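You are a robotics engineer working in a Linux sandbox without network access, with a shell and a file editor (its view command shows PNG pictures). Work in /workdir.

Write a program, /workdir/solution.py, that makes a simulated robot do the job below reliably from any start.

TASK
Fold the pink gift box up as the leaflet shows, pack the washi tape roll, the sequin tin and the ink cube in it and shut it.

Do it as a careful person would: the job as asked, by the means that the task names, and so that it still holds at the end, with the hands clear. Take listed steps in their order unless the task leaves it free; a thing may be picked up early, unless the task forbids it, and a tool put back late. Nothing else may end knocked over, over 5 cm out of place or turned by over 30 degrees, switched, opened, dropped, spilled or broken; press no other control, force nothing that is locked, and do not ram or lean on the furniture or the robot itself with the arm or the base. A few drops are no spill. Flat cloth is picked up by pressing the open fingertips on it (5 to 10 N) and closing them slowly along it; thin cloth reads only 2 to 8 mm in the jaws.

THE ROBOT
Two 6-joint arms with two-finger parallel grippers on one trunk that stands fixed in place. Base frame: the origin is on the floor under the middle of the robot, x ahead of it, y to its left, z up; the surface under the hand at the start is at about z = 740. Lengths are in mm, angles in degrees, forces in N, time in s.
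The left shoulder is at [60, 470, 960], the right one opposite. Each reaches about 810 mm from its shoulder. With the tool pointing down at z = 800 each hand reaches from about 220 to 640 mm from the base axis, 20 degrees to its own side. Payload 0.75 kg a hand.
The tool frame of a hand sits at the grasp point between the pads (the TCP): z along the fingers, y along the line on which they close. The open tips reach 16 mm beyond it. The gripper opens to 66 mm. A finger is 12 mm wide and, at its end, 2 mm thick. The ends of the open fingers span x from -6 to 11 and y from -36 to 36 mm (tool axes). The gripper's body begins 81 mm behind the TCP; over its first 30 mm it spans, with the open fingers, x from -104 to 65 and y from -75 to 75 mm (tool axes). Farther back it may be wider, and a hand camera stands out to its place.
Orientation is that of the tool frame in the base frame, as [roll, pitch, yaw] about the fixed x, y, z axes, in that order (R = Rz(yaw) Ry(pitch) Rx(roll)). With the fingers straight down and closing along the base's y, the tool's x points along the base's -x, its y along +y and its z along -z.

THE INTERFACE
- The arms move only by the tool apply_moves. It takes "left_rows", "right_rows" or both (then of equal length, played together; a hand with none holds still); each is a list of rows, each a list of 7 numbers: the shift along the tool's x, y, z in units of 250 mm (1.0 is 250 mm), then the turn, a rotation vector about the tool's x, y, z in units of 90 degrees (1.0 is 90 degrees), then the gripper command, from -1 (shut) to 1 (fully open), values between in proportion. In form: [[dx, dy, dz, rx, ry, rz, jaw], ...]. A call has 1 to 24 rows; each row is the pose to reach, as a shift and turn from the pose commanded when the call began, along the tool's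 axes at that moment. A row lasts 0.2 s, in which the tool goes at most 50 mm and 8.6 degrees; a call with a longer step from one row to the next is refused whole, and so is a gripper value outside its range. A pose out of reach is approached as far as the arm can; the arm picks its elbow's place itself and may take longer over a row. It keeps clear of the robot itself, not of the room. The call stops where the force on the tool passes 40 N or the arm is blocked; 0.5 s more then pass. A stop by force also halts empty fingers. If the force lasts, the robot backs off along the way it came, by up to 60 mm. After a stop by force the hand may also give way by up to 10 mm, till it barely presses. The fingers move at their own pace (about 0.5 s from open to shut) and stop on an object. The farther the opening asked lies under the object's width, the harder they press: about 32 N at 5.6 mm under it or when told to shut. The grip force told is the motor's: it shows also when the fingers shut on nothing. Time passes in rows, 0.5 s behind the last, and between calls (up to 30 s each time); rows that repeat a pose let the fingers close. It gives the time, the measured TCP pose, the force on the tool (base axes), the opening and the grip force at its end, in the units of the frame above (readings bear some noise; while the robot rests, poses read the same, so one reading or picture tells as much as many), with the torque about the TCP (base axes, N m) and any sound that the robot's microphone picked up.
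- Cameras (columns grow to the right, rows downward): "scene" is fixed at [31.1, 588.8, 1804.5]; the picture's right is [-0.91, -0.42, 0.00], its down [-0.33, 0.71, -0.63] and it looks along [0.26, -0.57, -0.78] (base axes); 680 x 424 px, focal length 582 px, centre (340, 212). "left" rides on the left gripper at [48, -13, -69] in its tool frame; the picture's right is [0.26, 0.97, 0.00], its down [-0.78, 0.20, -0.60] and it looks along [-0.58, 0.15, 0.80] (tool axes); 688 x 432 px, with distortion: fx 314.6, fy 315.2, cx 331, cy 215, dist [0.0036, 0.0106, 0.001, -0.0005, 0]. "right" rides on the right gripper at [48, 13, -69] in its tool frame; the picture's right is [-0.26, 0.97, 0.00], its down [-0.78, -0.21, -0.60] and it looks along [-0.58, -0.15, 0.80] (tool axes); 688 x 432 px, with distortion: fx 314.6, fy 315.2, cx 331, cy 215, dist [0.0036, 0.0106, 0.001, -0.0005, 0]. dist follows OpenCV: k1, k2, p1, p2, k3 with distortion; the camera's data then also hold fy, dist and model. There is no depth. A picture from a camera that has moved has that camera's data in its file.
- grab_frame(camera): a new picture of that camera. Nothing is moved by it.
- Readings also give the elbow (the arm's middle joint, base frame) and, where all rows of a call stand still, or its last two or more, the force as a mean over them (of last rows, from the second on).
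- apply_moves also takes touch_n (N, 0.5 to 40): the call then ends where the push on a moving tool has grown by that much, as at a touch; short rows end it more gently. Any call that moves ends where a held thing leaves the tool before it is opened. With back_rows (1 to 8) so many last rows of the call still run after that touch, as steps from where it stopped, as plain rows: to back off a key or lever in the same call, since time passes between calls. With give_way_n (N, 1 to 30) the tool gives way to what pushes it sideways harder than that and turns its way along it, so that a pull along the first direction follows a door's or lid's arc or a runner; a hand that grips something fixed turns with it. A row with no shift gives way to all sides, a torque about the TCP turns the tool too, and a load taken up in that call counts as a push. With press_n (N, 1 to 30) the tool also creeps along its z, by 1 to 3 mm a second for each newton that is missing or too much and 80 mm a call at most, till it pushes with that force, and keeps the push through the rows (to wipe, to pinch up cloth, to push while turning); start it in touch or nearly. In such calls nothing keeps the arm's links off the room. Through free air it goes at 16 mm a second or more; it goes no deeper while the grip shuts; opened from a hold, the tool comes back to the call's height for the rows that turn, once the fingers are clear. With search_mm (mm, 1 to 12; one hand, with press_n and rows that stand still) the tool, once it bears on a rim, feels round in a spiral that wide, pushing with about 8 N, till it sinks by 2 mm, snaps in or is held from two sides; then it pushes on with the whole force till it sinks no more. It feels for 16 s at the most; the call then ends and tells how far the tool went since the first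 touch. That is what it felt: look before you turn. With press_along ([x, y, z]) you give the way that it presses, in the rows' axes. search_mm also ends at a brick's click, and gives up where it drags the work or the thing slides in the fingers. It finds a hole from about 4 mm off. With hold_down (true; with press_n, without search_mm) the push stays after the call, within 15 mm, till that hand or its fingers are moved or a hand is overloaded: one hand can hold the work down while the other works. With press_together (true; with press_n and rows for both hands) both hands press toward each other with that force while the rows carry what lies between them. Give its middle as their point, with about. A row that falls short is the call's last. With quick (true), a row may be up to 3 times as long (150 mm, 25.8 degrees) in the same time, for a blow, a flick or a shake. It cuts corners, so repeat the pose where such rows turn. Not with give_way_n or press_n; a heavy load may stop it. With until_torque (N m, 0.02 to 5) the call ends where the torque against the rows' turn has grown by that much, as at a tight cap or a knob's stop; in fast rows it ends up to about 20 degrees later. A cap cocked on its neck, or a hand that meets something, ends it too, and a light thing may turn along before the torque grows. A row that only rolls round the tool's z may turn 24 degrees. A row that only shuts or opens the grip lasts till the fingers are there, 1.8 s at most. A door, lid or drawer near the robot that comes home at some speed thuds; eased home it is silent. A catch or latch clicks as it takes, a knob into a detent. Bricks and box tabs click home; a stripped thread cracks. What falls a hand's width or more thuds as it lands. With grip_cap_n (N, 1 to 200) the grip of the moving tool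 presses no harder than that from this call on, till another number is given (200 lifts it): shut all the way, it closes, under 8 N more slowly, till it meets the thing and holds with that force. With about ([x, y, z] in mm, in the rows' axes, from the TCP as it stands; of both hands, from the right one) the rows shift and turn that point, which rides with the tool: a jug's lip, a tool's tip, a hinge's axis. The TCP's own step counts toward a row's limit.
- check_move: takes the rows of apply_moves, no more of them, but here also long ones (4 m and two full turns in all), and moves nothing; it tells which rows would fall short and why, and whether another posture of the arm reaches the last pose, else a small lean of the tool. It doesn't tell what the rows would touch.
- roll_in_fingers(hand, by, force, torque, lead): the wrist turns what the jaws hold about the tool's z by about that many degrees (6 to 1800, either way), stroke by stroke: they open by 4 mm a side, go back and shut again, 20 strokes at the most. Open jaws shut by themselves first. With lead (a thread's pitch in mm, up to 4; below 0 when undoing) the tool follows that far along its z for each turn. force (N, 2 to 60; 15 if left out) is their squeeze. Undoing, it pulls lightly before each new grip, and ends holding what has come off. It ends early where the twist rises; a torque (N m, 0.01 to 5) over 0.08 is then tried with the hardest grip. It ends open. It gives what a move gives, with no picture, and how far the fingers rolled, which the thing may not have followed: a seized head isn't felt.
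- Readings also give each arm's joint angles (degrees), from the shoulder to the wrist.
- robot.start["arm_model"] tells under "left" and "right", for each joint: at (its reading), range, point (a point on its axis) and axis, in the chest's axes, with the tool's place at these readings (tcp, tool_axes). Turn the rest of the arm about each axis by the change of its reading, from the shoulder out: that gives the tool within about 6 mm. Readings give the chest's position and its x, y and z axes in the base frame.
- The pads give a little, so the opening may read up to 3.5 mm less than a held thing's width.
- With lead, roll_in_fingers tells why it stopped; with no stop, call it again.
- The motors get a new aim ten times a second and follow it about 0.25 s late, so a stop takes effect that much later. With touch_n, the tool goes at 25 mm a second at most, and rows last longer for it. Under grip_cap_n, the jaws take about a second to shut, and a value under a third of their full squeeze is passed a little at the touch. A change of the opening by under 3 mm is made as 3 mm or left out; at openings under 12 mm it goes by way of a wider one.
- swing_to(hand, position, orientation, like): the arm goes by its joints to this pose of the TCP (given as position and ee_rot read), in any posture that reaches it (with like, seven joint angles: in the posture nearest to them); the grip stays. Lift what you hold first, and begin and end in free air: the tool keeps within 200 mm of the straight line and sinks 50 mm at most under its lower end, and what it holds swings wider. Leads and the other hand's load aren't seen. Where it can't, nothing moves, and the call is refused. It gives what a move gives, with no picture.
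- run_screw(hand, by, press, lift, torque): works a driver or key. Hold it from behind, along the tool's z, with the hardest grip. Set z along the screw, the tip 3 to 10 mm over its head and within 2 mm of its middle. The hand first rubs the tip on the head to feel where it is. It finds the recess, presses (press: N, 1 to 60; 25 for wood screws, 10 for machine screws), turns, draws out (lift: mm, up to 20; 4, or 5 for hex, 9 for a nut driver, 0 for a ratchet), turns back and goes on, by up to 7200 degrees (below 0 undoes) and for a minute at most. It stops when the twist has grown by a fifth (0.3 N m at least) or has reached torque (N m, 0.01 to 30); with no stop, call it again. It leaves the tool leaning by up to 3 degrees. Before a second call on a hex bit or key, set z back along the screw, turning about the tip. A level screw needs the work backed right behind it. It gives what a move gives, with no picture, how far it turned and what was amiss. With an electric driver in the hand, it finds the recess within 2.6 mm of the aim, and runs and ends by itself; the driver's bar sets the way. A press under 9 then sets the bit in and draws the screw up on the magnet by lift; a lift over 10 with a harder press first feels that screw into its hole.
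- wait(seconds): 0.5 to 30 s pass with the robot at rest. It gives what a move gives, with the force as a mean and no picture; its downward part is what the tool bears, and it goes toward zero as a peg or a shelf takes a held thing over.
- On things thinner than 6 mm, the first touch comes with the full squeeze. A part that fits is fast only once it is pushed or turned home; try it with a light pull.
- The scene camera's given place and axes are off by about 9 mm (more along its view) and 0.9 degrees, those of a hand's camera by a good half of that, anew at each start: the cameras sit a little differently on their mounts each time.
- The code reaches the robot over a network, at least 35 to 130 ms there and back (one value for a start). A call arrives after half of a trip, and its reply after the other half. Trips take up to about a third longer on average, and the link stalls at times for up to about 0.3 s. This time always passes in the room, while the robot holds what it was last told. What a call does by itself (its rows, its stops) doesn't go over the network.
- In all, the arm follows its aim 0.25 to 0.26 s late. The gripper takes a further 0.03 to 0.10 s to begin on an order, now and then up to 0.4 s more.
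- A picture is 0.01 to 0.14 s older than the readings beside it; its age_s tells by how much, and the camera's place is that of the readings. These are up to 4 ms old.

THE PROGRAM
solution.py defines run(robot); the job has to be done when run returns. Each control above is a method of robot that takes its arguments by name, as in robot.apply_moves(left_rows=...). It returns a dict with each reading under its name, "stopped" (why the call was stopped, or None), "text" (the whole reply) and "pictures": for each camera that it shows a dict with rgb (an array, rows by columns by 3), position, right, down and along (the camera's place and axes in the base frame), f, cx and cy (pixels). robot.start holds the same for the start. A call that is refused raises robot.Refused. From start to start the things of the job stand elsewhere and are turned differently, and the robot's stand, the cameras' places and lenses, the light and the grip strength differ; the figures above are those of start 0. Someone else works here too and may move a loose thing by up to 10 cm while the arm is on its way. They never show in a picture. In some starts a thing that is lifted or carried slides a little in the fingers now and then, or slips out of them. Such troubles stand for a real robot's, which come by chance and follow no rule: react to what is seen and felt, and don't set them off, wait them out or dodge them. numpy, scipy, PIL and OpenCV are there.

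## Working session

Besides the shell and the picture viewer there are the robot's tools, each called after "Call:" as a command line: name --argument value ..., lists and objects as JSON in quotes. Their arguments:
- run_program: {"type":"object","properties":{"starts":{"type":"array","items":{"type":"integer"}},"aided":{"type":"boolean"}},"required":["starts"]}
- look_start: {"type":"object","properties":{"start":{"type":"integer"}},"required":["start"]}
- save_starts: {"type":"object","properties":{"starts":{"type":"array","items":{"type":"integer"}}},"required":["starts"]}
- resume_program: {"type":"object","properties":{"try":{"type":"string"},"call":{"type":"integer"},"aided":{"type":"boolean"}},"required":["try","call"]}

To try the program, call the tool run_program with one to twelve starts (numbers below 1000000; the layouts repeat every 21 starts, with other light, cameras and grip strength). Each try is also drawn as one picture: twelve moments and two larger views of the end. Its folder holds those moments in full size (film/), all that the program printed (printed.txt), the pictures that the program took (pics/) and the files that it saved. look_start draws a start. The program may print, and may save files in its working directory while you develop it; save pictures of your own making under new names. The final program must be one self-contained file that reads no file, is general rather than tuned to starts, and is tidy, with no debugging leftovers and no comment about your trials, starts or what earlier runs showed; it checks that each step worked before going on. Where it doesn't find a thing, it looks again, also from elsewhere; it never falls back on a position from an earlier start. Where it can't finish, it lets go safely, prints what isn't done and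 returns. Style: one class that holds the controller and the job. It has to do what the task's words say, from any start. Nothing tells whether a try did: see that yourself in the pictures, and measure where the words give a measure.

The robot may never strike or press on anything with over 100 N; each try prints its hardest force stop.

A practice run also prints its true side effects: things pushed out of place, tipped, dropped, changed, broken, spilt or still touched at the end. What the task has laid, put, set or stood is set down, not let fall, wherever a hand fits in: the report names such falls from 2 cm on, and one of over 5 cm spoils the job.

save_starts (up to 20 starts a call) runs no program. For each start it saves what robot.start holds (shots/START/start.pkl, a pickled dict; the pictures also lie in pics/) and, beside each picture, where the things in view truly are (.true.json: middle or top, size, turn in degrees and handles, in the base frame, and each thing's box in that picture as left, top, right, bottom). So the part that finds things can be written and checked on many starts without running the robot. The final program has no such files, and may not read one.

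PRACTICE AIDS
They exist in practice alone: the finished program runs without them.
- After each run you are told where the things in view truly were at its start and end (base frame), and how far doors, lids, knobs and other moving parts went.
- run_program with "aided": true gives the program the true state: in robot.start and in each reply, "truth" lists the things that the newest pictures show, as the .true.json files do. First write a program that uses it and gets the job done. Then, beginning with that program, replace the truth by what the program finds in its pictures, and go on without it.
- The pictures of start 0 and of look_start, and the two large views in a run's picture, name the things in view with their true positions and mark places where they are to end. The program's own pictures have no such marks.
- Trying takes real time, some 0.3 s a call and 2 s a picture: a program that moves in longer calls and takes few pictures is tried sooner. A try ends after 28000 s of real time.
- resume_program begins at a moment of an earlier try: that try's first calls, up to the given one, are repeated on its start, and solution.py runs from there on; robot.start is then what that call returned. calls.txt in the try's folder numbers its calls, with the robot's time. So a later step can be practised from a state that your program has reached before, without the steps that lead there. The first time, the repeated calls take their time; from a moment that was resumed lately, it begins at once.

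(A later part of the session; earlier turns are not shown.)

```bash
cd /workdir && ls && wc -l *.py
```

```text
V.pkl
__pycache__
an1.pkl
an1.py
an2.py
an3.py
an4.py
an5.py
core.py
dev.py
dry.py
e022.py
exp.py
geo.py
job.py
kin.py
off.py
pics
reach.py
rect.py
runs
sheet.py
shots
solution.py
st_cal.pkl
start0
t1.py
t2.py
tab.py
tab2.py
tmpl.py
top.py
v
   15 an1.py
   29 an2.py
   10 an3.py
   43 an4.py
   17 an5.py
  294 core.py
   56 dev.py
   37 dry.py
   28 e022.py
   83 exp.py
  377 geo.py
  180 job.py
   34 kin.py
   19 off.py
   18 reach.py
   14 rect.py
   17 sheet.py
   18 solution.py
   12 t1.py
    8 t2.py
   12 tab.py
   18 tab2.py
   54 tmpl.py
   17 top.py
 1410 total
```

```bash
cd /workdir && cat geo.py
```

```text
import cv2
import numpy as np
from scipy.ndimage import map_coordinates
from scipy.optimize import least_squares
from scipy.spatial.transform import Rotation

HANDS = ("left", "right")
X, Y, Z = np.eye(3)
TABLE_Z = 740.0

# ---------------------------------------------------------------- poses


def unit(v):
    v = np.asarray(v, float)
    return v / np.maximum(np.linalg.norm(v, axis=-1, keepdims=True), 1e-9)


def rot(axis, degrees=None):
    """Rotation about an axis, or by a rotation vector in degrees."""
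    v = np.asarray(axis, float) * (1.0 if degrees is None else degrees)
    return cv2.Rodrigues(np.radians(v))[0]


def rotvec(R):
    return Rotation.from_matrix(R).as_rotvec(degrees=True)


def pose(p=(0, 0, 0), R=np.eye(3)):
    T = np.eye(4)
    T[:3, :3], T[:3, 3] = R, p
    return T


def inv(T):
    return pose(-T[:3, :3].T @ T[:3, 3], T[:3, :3].T)


def apply(T, points):
    return np.asarray(points, float) @ T[:3, :3].T + T[:3, 3]


def turn_about(point, axis, degrees):
    R = rot(axis, degrees)
    return pose(point - R @ point, R)


def shifted(T, shift):
    return pose(shift) @ T


def blend(A, B, u):
    R = A[:3, :3] @ rot(rotvec(A[:3, :3].T @ B[:3, :3]) * u)
    return pose(A[:3, 3] + (B[:3, 3] - A[:3, 3]) * u, R)


def gap(A, B):
    """Distance and angle between two poses."""
    return (np.linalg.norm(A[:3, 3] - B[:3, 3]),
            np.linalg.norm(rotvec(A[:3, :3].T @ B[:3, :3])))


def on_table(x, y, yaw):
    return pose((x, y, TABLE_Z), rot(Z, yaw))


def aim(heading, lean, roll=0.0):
    """Fingers down, leaned towards a heading; at roll 0 the camera trails."""
    return rot(Z, heading) @ rot(Y, -lean) @ np.diag([-1.0, 1, -1]) @ rot(Z, roll)


# ---------------------------------------------------------------- arms

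JOINTS = [0, 1, 3, 4, 5, 6]


def arm_chain(start, hand):
    model = start["arm_model"][hand]
    chest = pose(start["chest position"], np.array(start["chest axes"]).T)
    tool = Rotation.from_matrix(np.array(model["tool_axes"]).T).as_matrix()
    limits = np.array(model["range"])[JOINTS] + [3, -3]
    limits[2, 0] = 19.0
    return dict(at=np.array(model["at"])[JOINTS], limits=limits,
                points=apply(chest, np.array(model["point"])[JOINTS]),
                axes=unit(np.array(model["axis"])[JOINTS] @ chest[:3, :3].T),
                tool=chest @ pose(model["tcp"], tool))


def forward(chain, q):
    """The tool's pose and its Jacobian (mm and rad, per rad) at joint angles q."""
    T, points, axes = np.eye(4), [], []
    for point, axis, angle in zip(chain["points"], chain["axes"], q - chain["at"]):
        points.append(apply(T, point))
        axes.append(T[:3, :3] @ axis)
        T = T @ turn_about(point, axis, angle)
    T = T @ chain["tool"]
    return T, np.vstack([np.cross(axes, T[:3, 3] - points).T, np.transpose(axes)])


def inverse(chain, goal, q):
    """Joint angles near q for a tool pose, and by how much they miss it."""
    weight = np.array([1, 1, 1, 200, 200, 200.0])
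    for _ in range(60):
        T, J = forward(chain, q)
        error = np.r_[goal[:3, 3] - T[:3, 3],
                      np.radians(rotvec(goal[:3, :3] @ T[:3, :3].T))] * weight
        if np.linalg.norm(error) < 0.02:
            break
        J = J * weight[:, None]
        step = np.degrees(np.linalg.solve(J.T @ J + 9 * np.eye(6), J.T @ error))
        q = np.clip(q + step * min(1, 15 / np.abs(step).max()), *chain["limits"].T)
    return q, np.linalg.norm(error)


# ---------------------------------------------------------------- the box
# Box frame: origin on the table under the middle of the floor, y towards the
# front wall, x towards the far side wall.

CARD = 3.0


def both_halves(half):
    return half + [(-x, y) for x, y in half[::-1]]


def box_panels():
    """name: (parent, point on the crease, crease axis, flat outline)."""
    panels = {
        "floor": (None, None, None, both_halves([(81.5, -71.5), (81.5, 71.5)])),
        "front": ("floor", (0, 71.5), X, both_halves([(81.5, 71.5), (81.5, 116.8)])),
        "rim": ("front", (0, 116.8), X, both_halves([(79, 116.8), (79, 123.3)])),
        "inner": ("rim", (0, 123.3), X, both_halves(
            [(79, 123.3), (76.7, 166.3), (64, 166.3), (62, 168.8), (28, 168.8), (26, 166.3)])),
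        "back": ("floor", (0, -71.5), -X, both_halves([(81.5, -116.6), (81.5, -71.5)])),
        "lid": ("back", (0, -116.6), -X, both_halves([(77.8, -249.8), (77.8, -116.6)])),
        "flap": ("lid", (0, -249.8), -X, both_halves([(60, -285), (72, -249.8)])),
    }
    for side, s in (("far", 1), ("near", -1)):
        for name, parent, point, axis, outline in (
            ("side", "floor", (81.5, 0), -s * Y,
             [(81.5, -68.2), (126.6, -68.2), (126.6, 68.2), (81.5, 68.2)]),
            ("front ear", side + " side", (0, 68.2), X,
             [(84.5, 68.2), (124.6, 68.2), (124.6, 106.8), (115.6, 126.8), (84.5, 126.8)]),
            ("back ear", side + " side", (0, -68.2), -X,
             [(84.5, -120), (114.5, -120), (124.6, -101), (124.6, -68.2), (84.5, -68.2)]),
            ("wing", "lid", (77.1, 0), -s * Y,
             [(77.1, -241), (114, -227), (114, -163), (108, -148), (99, -135), (87, -125),
              (77.1, -122)]),
        ):
            panels[side + " " + name] = (parent, (s * point[0], point[1]), axis,
                                         [(s * x, y) for x, y in outline][::s])
    return panels


PANELS = box_panels()
FLAT = dict.fromkeys(list(PANELS)[1:], 0.0)


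def panel_poses(angles):
    """For each panel, the map from the flat blank into the folded box frame."""
    poses = {"floor": np.eye(4)}
    for name, (parent, point, axis, _) in PANELS.items():
        if parent:
            poses[name] = poses[parent] @ turn_about(np.r_[point, CARD / 2], axis, angles[name])
    return poses


def within(outline, points, margin=0.0):
    """Which 2-d points lie in an anticlockwise convex outline, grown by a margin."""
    a = np.asarray(outline, float)
    d = unit(np.roll(a, -1, 0) - a)
    out = np.c_[d[:, 1], -d[:, 0]]
    return (points @ out.T - (a * out).sum(1) <= margin).all(-1)


HULLS = {name: cv2.convexHull(np.float32(p[3]))[:, 0].astype(float) for name, p in PANELS.items()}


def outline_samples(step=3.0):
    """Per panel: points on its rim, the rim's direction, and which lie on a crease."""
    samples = {}
    for name, (_, _, _, outline) in PANELS.items():
        kin = [n for n, p in PANELS.items() if p[0] == name or n == PANELS[name][0]]
        points, along = [], []
        for a, b in zip(np.array(outline, float), np.roll(outline, -1, 0)):
            length = np.linalg.norm(b - a)
            for u in np.arange(2.5, length - 2, step):
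                points.append(a + (b - a) * u / length)
                along.append((b - a) / length)
        points, along = np.array(points), np.array(along)
        beyond = points + np.c_[along[:, 1], -along[:, 0]]
        crease = np.any([within(HULLS[n], beyond) for n in kin], 0)
        samples[name] = (np.c_[points, np.full(len(points), CARD / 2)],
                         np.c_[along, np.zeros(len(points))], crease)
    return samples


RIMS = outline_samples()


def first_hit(poses, eye, targets, skip=None):
    """Where the rays from an eye first meet card; 1 is at the target, inf nowhere."""
    nearest = np.full(len(targets), np.inf)
    for name, T in poses.items():
        if name == skip:
            continue
        back = inv(T)
        origin = apply(back, eye)
        rays = apply(back, targets) - origin
        rise = np.where(np.abs(rays[:, 2]) < 1e-6, 1e-6, rays[:, 2])
        for height in (0.0, CARD):
            u = (height - origin[2]) / rise
            hit = (u > 0) & within(HULLS[name], origin[:2] + u[:, None] * rays[:, :2])
            nearest = np.where(hit, np.minimum(nearest, u), nearest)
    return nearest


# ---------------------------------------------------------------- pictures

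MOUNT = {
    "left": pose((47.7, -12.5, -70.2), np.transpose(
        [(.2556, .9668, .0005), (-.7757, .2056, -.5967), (-.5770, .1521, .8025)])),
    "right": pose((47.7, 12.7, -69.0), np.transpose(
        [(-.2571, .9664, 0), (-.7757, -.2063, -.5964), (-.5764, -.1533, .8027)])),
}


def project(lens, local):
    depth = np.maximum(local[..., 2], 1e-3)
    x, y = np.clip(local[..., 0] / depth, -4, 4), np.clip(local[..., 1] / depth, -4, 4)
    k1, k2, p1, p2, _ = lens.get("dist", np.zeros(5))
    r = x * x + y * y
    grow = 1 + k1 * r + k2 * r * r
    u = x * grow + 2 * p1 * x * y + p2 * (r + 2 * x * x)
    v = y * grow + 2 * p2 * x * y + p1 * (r + 2 * y * y)
    return np.stack([lens["f"] * u + lens["cx"], lens.get("fy", lens["f"]) * v + lens["cy"]], -1)


def sample(image, pixels):
    return map_coordinates(image, [pixels[..., 1], pixels[..., 0]], order=1, cval=np.nan)


def analyse(picture):
    """A picture with its brightness (1 is the table) and its pinkness (1 is the card)."""
    rgb = cv2.GaussianBlur(picture["rgb"].astype(np.float32), (0, 0), 0.7)
    logs = np.log(rgb + 12)
    level = rgb.mean(2)
    magenta = logs[..., 0] + logs[..., 2] - 2 * logs[..., 1]
    white = np.percentile(level, 92)
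    light = rgb.max(2) / white
    view = dict(picture, light=light, grey=logs.mean(2), logs=logs)
    view["pink"] = (magenta - min(np.percentile(magenta[light > 0.6], 15), 0.05)) / 0.4
    return view


def step_edges(image, pixels, normals, reach):
    """Along each normal: where the image falls most steeply, and by how much."""
    s = np.arange(-reach - 1.5, reach + 1.6, 0.5)
    profile = sample(image, pixels[:, None] + normals[:, None] * s[None, :, None])
    fall = np.nan_to_num(profile[:, :-6] - profile[:, 6:])
    near = 1 - 0.25 * (s[3:-3] / reach) ** 2
    k = np.clip((fall * near).argmax(1), 1, fall.shape[1] - 2)
    a, b, c = (fall[np.arange(len(k)), k + i] for i in (-1, 0, 1))
    offset = s[k + 3] + 0.25 * np.clip((a - c) / np.minimum(a - 2 * b + c, -1e-9), -2, 2)
    return pixels + normals * offset[:, None], b


def image_normals(lens, local, along, outward):
    pixels = project(lens, local)
    tangent = unit(project(lens, local + 0.2 * along) - pixels)
    normals = np.c_[tangent[:, 1], -tangent[:, 0]]
    side = ((project(lens, local + 0.2 * outward) - pixels) * normals).sum(1)
    return pixels, normals * np.where(side < 0, -1, 1)[:, None]


def card_edges(view, camera, angles, reach, names=PANELS):
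    """Match the card's outline, seen from a camera pose in the box frame.

    Gives (panel, flat points, pixels, normals) for each panel with matches.
    """
    poses, to_camera, matches = panel_poses(angles), inv(camera), []
    for name in names:
        points, along, crease = RIMS[name]
        eye = apply(inv(poses[name]), camera[:3, 3])
        out = np.cross(along, Z)
        rays = points - eye
        side = unit(np.cross(along, rays))
        side *= np.where((side * out).sum(1) < 0, -1, 1)[:, None]
        points = points + np.where(crease[:, None], side, Z * np.sign(side[:, 2:])) * CARD / 2
        placed = apply(poses[name], points)
        spread = (reach + 2) * np.linalg.norm(rays, axis=1, keepdims=True) / view["f"]
        clear = np.ones(len(points), bool)
        for away in (0.8, spread):
            clear &= np.isinf(first_hit(poses, camera[:3, 3], apply(poses[name], points + side * away)))
        T = to_camera @ poses[name]
        local = apply(to_camera, placed)
        clear &= local[:, 2] > 25
        if not clear.any():
            continue
        pixels, normals = image_normals(view, local[clear], along[clear] @ T[:3, :3].T,
                                        side[clear] @ T[:3, :3].T)
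        found, fall = step_edges(view["pink"], pixels, normals, reach)
        inner, outer = found - 3 * normals, found + 3 * normals
        good = ((fall > 0.25) & (sample(view["pink"], inner) > 0.5)
                & (sample(view["pink"], outer) < 0.5)
                & (sample(view["light"], inner) > 0.4) & (sample(view["light"], outer) > 0.4))
        if good.any():
            matches.append((name, points[clear][good], found[good], normals[good]))
    return matches


def edge_errors(view, camera, poses, matches):
    to_camera = inv(camera)
    errors = [((project(view, apply(to_camera @ poses[name], points)) - found) * normals).sum(1)
              for name, points, found, normals in matches]
    return np.concatenate(errors + [[]])


def softened(errors, scale):
    """Errors reshaped so that least squares on them ignores outliers."""
    return np.sign(errors) * np.sqrt(np.log1p((errors / scale) ** 2))


def finger_outline(opening):
    """Points, directions and outward normals of the fingers' outline near the tips."""
    points, along, outward = [], [], []
    for s in (-1, 1):
        y = s * (opening / 2 + 0.3)
        for u in np.arange(2.0, 24, 2):
            points += [(-2 - 0.19 * u, y, 16.3 - u), (8.1 + 0.21 * u, y + s * (1.3 + 0.43 * u), 16.3 - u)]
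            along += [(-0.19, 0, -1), (0.21, s * 0.43, -1)]
            outward += [-X, X]
        for x in np.linspace(0, 6, 8):
            points.append((x, y, 16.3))
            along.append(X)
            outward.append(Z)
    return np.array(points), np.array(along), np.array(outward)


def nudged(T, change):
    """A pose shifted and turned in place by a 6-vector (mm, degrees)."""
    return pose(T[:3, 3] + change[:3], rot(change[3:6]) @ T[:3, :3])


def table_view(view, camera, layer, height, cell, corner=(150, -480), size=(600, 880)):
    """A layer of a picture mapped onto a level grid (rows x, columns y); NaN if unseen."""
    x, y = (c + np.arange(0, n, cell) for c, n in zip(corner, size))
    grid = np.stack(np.broadcast_arrays(x[:, None], y[None], TABLE_Z + height), -1)
    local = apply(inv(camera), grid)
    return np.where(local[..., 2] > 25, sample(layer, project(view, local)), np.nan), x, y


def find_blank(views):
    """Rough place (x, y, yaw) of the flat blank in (view, camera) pairs, and the match."""
    cell, votes = 4.0, 0.0
    for view, camera in views:
        layer = np.where(view["light"] > 0.4, np.where(view["pink"] > 0.5, 1.0, -1.0), 0.0)
        grid, xs, ys = table_view(view, camera, layer, CARD, cell)
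        votes = votes + np.nan_to_num(grid)
    votes = np.float32(np.clip(votes, -1, 1))
    half, best = 85, (-np.inf, None)
    for yaw in np.arange(-60, 60.1, 1.5):
        shape = np.zeros((2 * half + 1, 2 * half + 1), np.float32)
        for hull in HULLS.values():
            corners = (hull @ rot(Z, yaw)[:2, :2].T)[:, ::-1] / cell + half
            cv2.fillConvexPoly(shape, np.int32(corners * 16), 1.0, shift=4)
        kernel = 2 * shape - cv2.dilate(shape, np.ones((13, 13)))
        score = cv2.filter2D(votes, -1, kernel, borderType=cv2.BORDER_CONSTANT) / np.abs(kernel).sum()
        i, j = np.unravel_index(score.argmax(), score.shape)
        if score[i, j] > best[0]:
            best = (score[i, j], np.array([xs[i], ys[j], yaw]))
    return best[1], best[0]


def finger_at(R, point, side=0.0):
    """The tool pose that puts a fingertip, so far off the tool's middle, at a point."""
    return pose(np.asarray(point, float) - R @ (3, side, 16.3), R)
```

```bash
cd /workdir && cat core.py
```

```text
from collections import namedtuple
from geo import *

STICTION = np.array([0.13, 0.8, 0.45, 0.2, 0.2, 0.2])
STIFFNESS = np.array([90, 265, 227, 25, 37, 20.0])
SIGN = {"left": 1, "right": -1}


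Stop = namedtuple("Stop", "pose load jaw", defaults=((), None))


class Failed(Exception):
    """A step of the job that could not be done."""


class Job:
    def __init__(self, robot):
        self.robot = robot
        self.chain = {h: arm_chain(robot.start, h) for h in HANDS}
        self.offset = {h: np.zeros(6) for h in HANDS}
        self.mount = dict(MOUNT)
        self.jaw = {h: robot.start[h + "_opening"] for h in HANDS}
        self.lead = {h: np.zeros(6) for h in HANDS}
        self.load = {h: np.zeros(6) for h in HANDS}
        self.q, self.aimed, self.order = {}, {}, {}
        self.read(robot.start)
        for hand in HANDS:
            self.anchor(hand)
        self.box, self.angles = None, dict(FLAT)

    # ------------------------------------------------------------ moving

    def read(self, reply):
        self.reply = reply
        for hand in HANDS:
            R = Rotation.from_euler("xyz", reply[hand + "_ee_rot"], degrees=True).as_matrix()
            told = np.array(reply[hand + "_joint angles"])[JOINTS]
            q, miss = inverse(self.chain[hand], pose(reply[hand + "_position"], R), told)
            self.q[hand] = q if miss < 1 and np.abs(q - told).max() < 1 else told

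    def anchor(self, hand):
        """Take the arm to be resting, with the load that is planned for it, where it is read."""
        self.aimed[hand] = self.q[hand].copy()
        self.order[hand] = self.q[hand] + self.lead[hand] + self.strain(hand, self.q[hand], self.load[hand])

    def strain(self, hand, q, load):
        """How far the soft joints give under a force (N) and torque (N mm) at the tool."""
        return np.degrees(load @ forward(self.chain[hand], q)[1] / 1000 / STIFFNESS)

    def tool(self, hand, q=None):
        q = self.q[hand] if q is None else q
        return forward(self.chain[hand], q + self.offset[hand])[0]

    def joints_for(self, hand, goal, near=None):
        near = self.aimed[hand] if near is None else near
        q, miss = inverse(self.chain[hand], goal, near + self.offset[hand])
        return q - self.offset[hand], miss

    def effort(self, hand, path):
        """How hard a path is to follow from the best posture for its start, and that posture."""
        best = (np.inf, None)
        q, _ = self.joints_for(hand, path[0], np.array([55, 30, 70, 0, 40, 0.0]))
        poses = [blend(a, b, u) for a, b in zip(path, path[1:])
                 for u in np.linspace(0, 1, int(gap(a, b)[1] / 12) + 2)[1:]]
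        for flip in (0, 180, -180):
            for turn in (0, 360, -360):
                start = q * [1, 1, 1, 1, -1 if flip else 1, 1] + [0, 0, 0, flip, 0, turn - flip]
                if np.abs(start).max() > 200:
                    continue
                start, miss = self.joints_for(hand, path[0], start)
                cost, last = 0.3 * np.abs(start - self.aimed[hand]).sum() + abs(start[3]), start
                stretch = 50 - start[2]
                for goal in poses:
                    if miss > 3:
                        break
                    following, miss = self.joints_for(hand, goal, last)
                    cost, last = cost + np.abs(following - last).sum(), following
                    stretch = max(stretch, 50 - last[2])
                cost += 8 * max(stretch, 0)
                if miss <= 3 and cost < best[0]:
                    best = (cost, start)
        return best

    def choose(self, hand, choices, path_for, penalty=lambda choice: 0):
        """The choice whose path the arm follows most easily, and the posture to start in."""
        rated = [self.effort(hand, path_for(choice)) for choice in choices]
        best = np.argmin([cost + penalty(choice) for (cost, _), choice in zip(rated, choices)])
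        if rated[best][1] is None:
            raise Failed(f"the {hand} hand cannot reach {path_for(choices[0])[0][:3, 3].round()}")
        return choices[best], rated[best][1]

    def posture(self, hand, *path):
        return self.choose(hand, [path], list)[1]

    def plan(self, hand, path, speed):
        """Joint angles a row apart along a path, with the leads for friction and push.

        A path holds tool poses, pairs of a pose and the force to exert there, or
        joint angles to swing to.
        """
        q, lead, load, jaw = self.aimed[hand], self.lead[hand], self.load[hand], self.jaw[hand]
        steps = []
        for goal, force, opening in (p if isinstance(p, Stop) else Stop(*p) if isinstance(p, tuple) else Stop(p) for p in path):
            force, opening = np.r_[force, np.zeros(6)][:6], jaw if opening is None else opening
            first, here, swing = q, self.tool(hand, q), goal.ndim == 1
            u, stride = 0.0, 1.0
            while u < 1:
                v = min(1.0, u + stride)
                following, miss = ((first + (goal - first) * v, 0) if swing else
                                   self.joints_for(hand, blend(here, goal, v), q))
                distance, angle = gap(self.tool(hand, q), self.tool(hand, following))
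                excess = max(distance / (0.2 * speed), angle / min(6.5, 0.08 * speed),
                             np.abs(following - q).max() / 10, abs(opening - jaw) * (v - u) / 16,
                             np.linalg.norm((force - load)[:3]) * (v - u) / 4)
                if excess > 1 and v - u > 0.004:
                    stride = (v - u) / min(excess * 1.05, 4)
                    continue
                if miss > 8 or excess > 1.2:
                    raise Failed(f"the {hand} hand cannot reach {goal[:3, 3].round()}")
                lead = np.clip(lead + 12 * (following - q), -STICTION, STICTION)
                q, u, now = following, v, load + (force - load) * v
                steps.append((q, lead, self.strain(hand, q, now), now, jaw + (opening - jaw) * v))
                stride *= min(2, 0.95 / max(excess, 0.1))
            load, jaw = force, opening
        return steps

    def move(self, speed=140, jaw=None, free=True, rest=1, options=None, **paths):
        """Take one or both hands along their paths; true unless something stopped them."""
        self.jaw.update(jaw or {})
        plans = {hand: self.plan(hand, path, speed) for hand, path in paths.items()}
        count = max(map(len, plans.values())) + rest
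        for first in range(0, count, 24):
            rows = {}
            for hand, plan in plans.items():
                base = inv(forward(self.chain[hand], self.order[hand])[0])
                rows[hand + "_rows"] = []
                for i in range(first, min(count, first + 24)):
                    q, lead, strain, self.load[hand], self.jaw[hand] = plan[min(i, len(plan) - 1)]
                    step = base @ forward(self.chain[hand], q + lead + strain)[0]
                    rows[hand + "_rows"].append(
                        [*step[:3, 3] / 250, *rotvec(step[:3, :3]) / 90,
                         min(self.jaw[hand] / 33 - 1, 1.0) if self.jaw[hand] >= 12 else -1.0])
                self.aimed[hand], self.lead[hand], self.order[hand] = q, lead, q + lead + strain
            self.read(self.robot.apply_moves(**rows, **(options or {})))
            stopped = self.reply["stopped"] or "out of reach" in self.reply["text"]
            if stopped:
                break
        for hand in plans:
            if stopped:
                self.lead[hand], self.load[hand] = np.zeros(6), np.zeros(6)
            if stopped or (free and not self.load[hand].any()):
                self.anchor(hand)
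        return not stopped

    def settle(self, hand, goal, within=0.8):
        """Bring a hand accurately to a pose."""
        for _ in range(4):
            distance, angle = gap(self.tool(hand), goal)
            if distance < within and angle < 1:
                break
            self.anchor(hand)
            self.move(speed=60, **{hand: [Stop(goal, self.load[hand])]})

    # ------------------------------------------------------------ seeing

    def look(self, hand):
        view = analyse(self.robot.grab_frame(camera=hand)["pictures"][hand])
        view.update(hand=hand, q=self.q.get(hand), opening=self.reply.get(hand + "_opening"))
        return view

    def camera(self, view):
        hand = view.get("hand")
        if hand in HANDS:
            return self.tool(hand, view["q"]) @ self.mount[hand]
        return pose(view["position"], np.transpose([view["right"], view["down"], view["along"]]))

    def viewpoint(self, hand, target, R, distance):
        """The tool pose that shows a target in the clear part of the picture."""
        sight = unit([-0.36, 0.1 * SIGN[hand], 0.93])
        return pose(target - R @ (MOUNT[hand][:3, 3] + distance * sight), R)

    def fit_mount(self, hand, views):
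        """Place the camera on the hand from the outline of the open fingers."""
        grey = np.max([v["light"] for v in views], 0)
        points, along, outward = finger_outline(np.median([v["opening"] for v in views]))
        shift = np.zeros(3)
        for reach in (40, 25, 12, 6, 3):
            T = inv(shifted(MOUNT[hand], shift))
            pixels, normals = image_normals(views[0], apply(T, points), along @ T[:3, :3].T,
                                            outward @ T[:3, :3].T)
            found, rise = step_edges(-np.minimum(grey, 0.7), pixels, normals, reach)
            good = rise > 0.12

            def errors(mount):
                offsets = project(views[0], apply(inv(mount), points)) - found
                return (offsets * normals).sum(1)[good]

            shift = least_squares(lambda s: np.r_[softened(
                errors(shifted(MOUNT[hand], s)), reach / 4), s / 10], shift).x
        return shift, errors

    def calibrate(self, views, place):
        """Fit joint offsets, camera mounts and the blank's place to pictures of it."""
        fingers, x = {}, np.r_[np.zeros(24), place]
        for k, hand in enumerate(HANDS):
            x[12 * k + 6:12 * k + 9], fingers[hand] = self.fit_mount(
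                hand, [v for v in views if v["hand"] == hand])
        spread = np.tile([0.7, 0.7, 0.7, 2.5, 2.5, 2.5, 5, 5, 5, 0.5, 0.5, 0.5], 2)
        poses = panel_poses(FLAT)

        def adopt(x):
            for k, hand in enumerate(HANDS):
                self.offset[hand] = x[12 * k:12 * k + 6]
                self.mount[hand] = nudged(MOUNT[hand], x[12 * k + 6:12 * k + 12])
            self.box = on_table(*x[24:])

        def errors(x):
            adopt(x)
            seen = [softened(edge_errors(v, inv(self.box) @ self.camera(v), poses, m), scale) / 2
                    for v, m in zip(views, matches)]
            return np.concatenate(seen + [softened(fingers[h](self.mount[h]), 0.5) for h in HANDS]
                                  + [x[:24] / spread])

        adopt(x)
        matches = [self.lock_on(view)[1] for view in views]
        for scale in (8, 2, 0.7, 0.7):
            x = least_squares(errors, x, max_nfev=8).x
            adopt(x)
            if scale < 1:
                matches = [card_edges(v, inv(self.box) @ self.camera(v), FLAT, 4) for v in views]
        return [edge_errors(v, inv(self.box) @ self.camera(v), poses, m) for v, m in zip(views, matches)]

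    def lock_on(self, view):
        """Match the flat blank in one picture whose camera is known only roughly."""
        camera = self.camera(view)
        place, score = find_blank([(view, camera)])
        start = inv(on_table(*place)) @ camera
        poses, change = panel_poses(FLAT), np.zeros(6)
        for reach in (20, 12, 8, 4):
            matches = card_edges(view, nudged(start, change), FLAT, reach)
            change = least_squares(lambda c: np.r_[
                softened(edge_errors(view, nudged(start, c), poses, matches), reach / 5),
                c / [5, 5, 5, 1.5, 1.5, 1.5]], change, max_nfev=10).x
        return nudged(start, change), matches

    def survey(self):
        first = [dict(analyse(p), hand=h, q=self.q.get(h)) for h, p in self.robot.start["pictures"].items()]
        place, score = find_blank([(v, self.camera(v)) for v in first])
        box, views = on_table(*place), []
        for hand in HANDS:
            s, other = SIGN[hand], HANDS[SIGN[hand] > 0]
            self.move(**{other: [pose((330, -s * 290, 980), aim(s * 40, 15))]}, jaw={other: 66})
            for heading, lean, roll, distance, y in ((50, 12, 0, 290, -30), (55, 25, 70, 270, -20),
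                                                     (55, 25, -70, 270, -20), (80, 35, 0, 220, -20),
                                                     (25, 20, 20, 200, 0)):
                target = apply(box, (0, y - 45 * (s < 0), 0))
                goal = self.viewpoint(hand, target, aim(-s * heading, lean, s * roll), distance)
                while self.joints_for(hand, goal)[1] > 0.5:
                    goal = shifted(goal, 10 * unit(self.chain[hand]["points"][1] - goal[:3, 3]))
                self.move(**{hand: [goal]}, jaw={hand: 66})
                views.append(self.look(hand))
        return views, place

    def locate(self, views, free=(), reaches=(28, 16, 8, 4, 4)):
        """Fit the box's place, and the angles of the named creases, to pictures."""
        cameras, before = [self.camera(v) for v in views], dict(self.angles)
        first = np.r_[self.box[:2, 3], rotvec(self.box[:3, :3])[2], [before[n] for n in free]]
        spread = np.r_[30, 30, 10, np.full(len(free), 15)]

        def adopt(x):
            self.box, self.angles = on_table(*x[:3]), {**before, **dict(zip(free, x[3:]))}

        def errors(x):
            adopt(x)
            poses = panel_poses(self.angles)
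            return np.concatenate([edge_errors(v, inv(self.box) @ c, poses, m)
                                   for v, c, m in zip(views, cameras, matches)])

        x = first
        for reach in reaches:
            matches = [card_edges(v, inv(self.box) @ c, self.angles, reach) for v, c in zip(views, cameras)]
            x = least_squares(lambda x: np.r_[softened(errors(x), reach / 4), (x - first) / spread],
                              x, max_nfev=8).x
            adopt(x)
        return errors(x), matches

    def lookout(self, hand):
        s = SIGN[hand]
        heading = rotvec(self.box[:3, :3])[2] - s * 62
        return self.viewpoint(hand, apply(self.box, (0, s * 25, 10)), aim(heading, 22), 290)

    def inspect(self, free=()):
        self.move(**{h: [Stop(self.posture(h, self.lookout(h)), jaw=66)] for h in HANDS})
        return self.locate([self.look(h) for h in HANDS], free)
```

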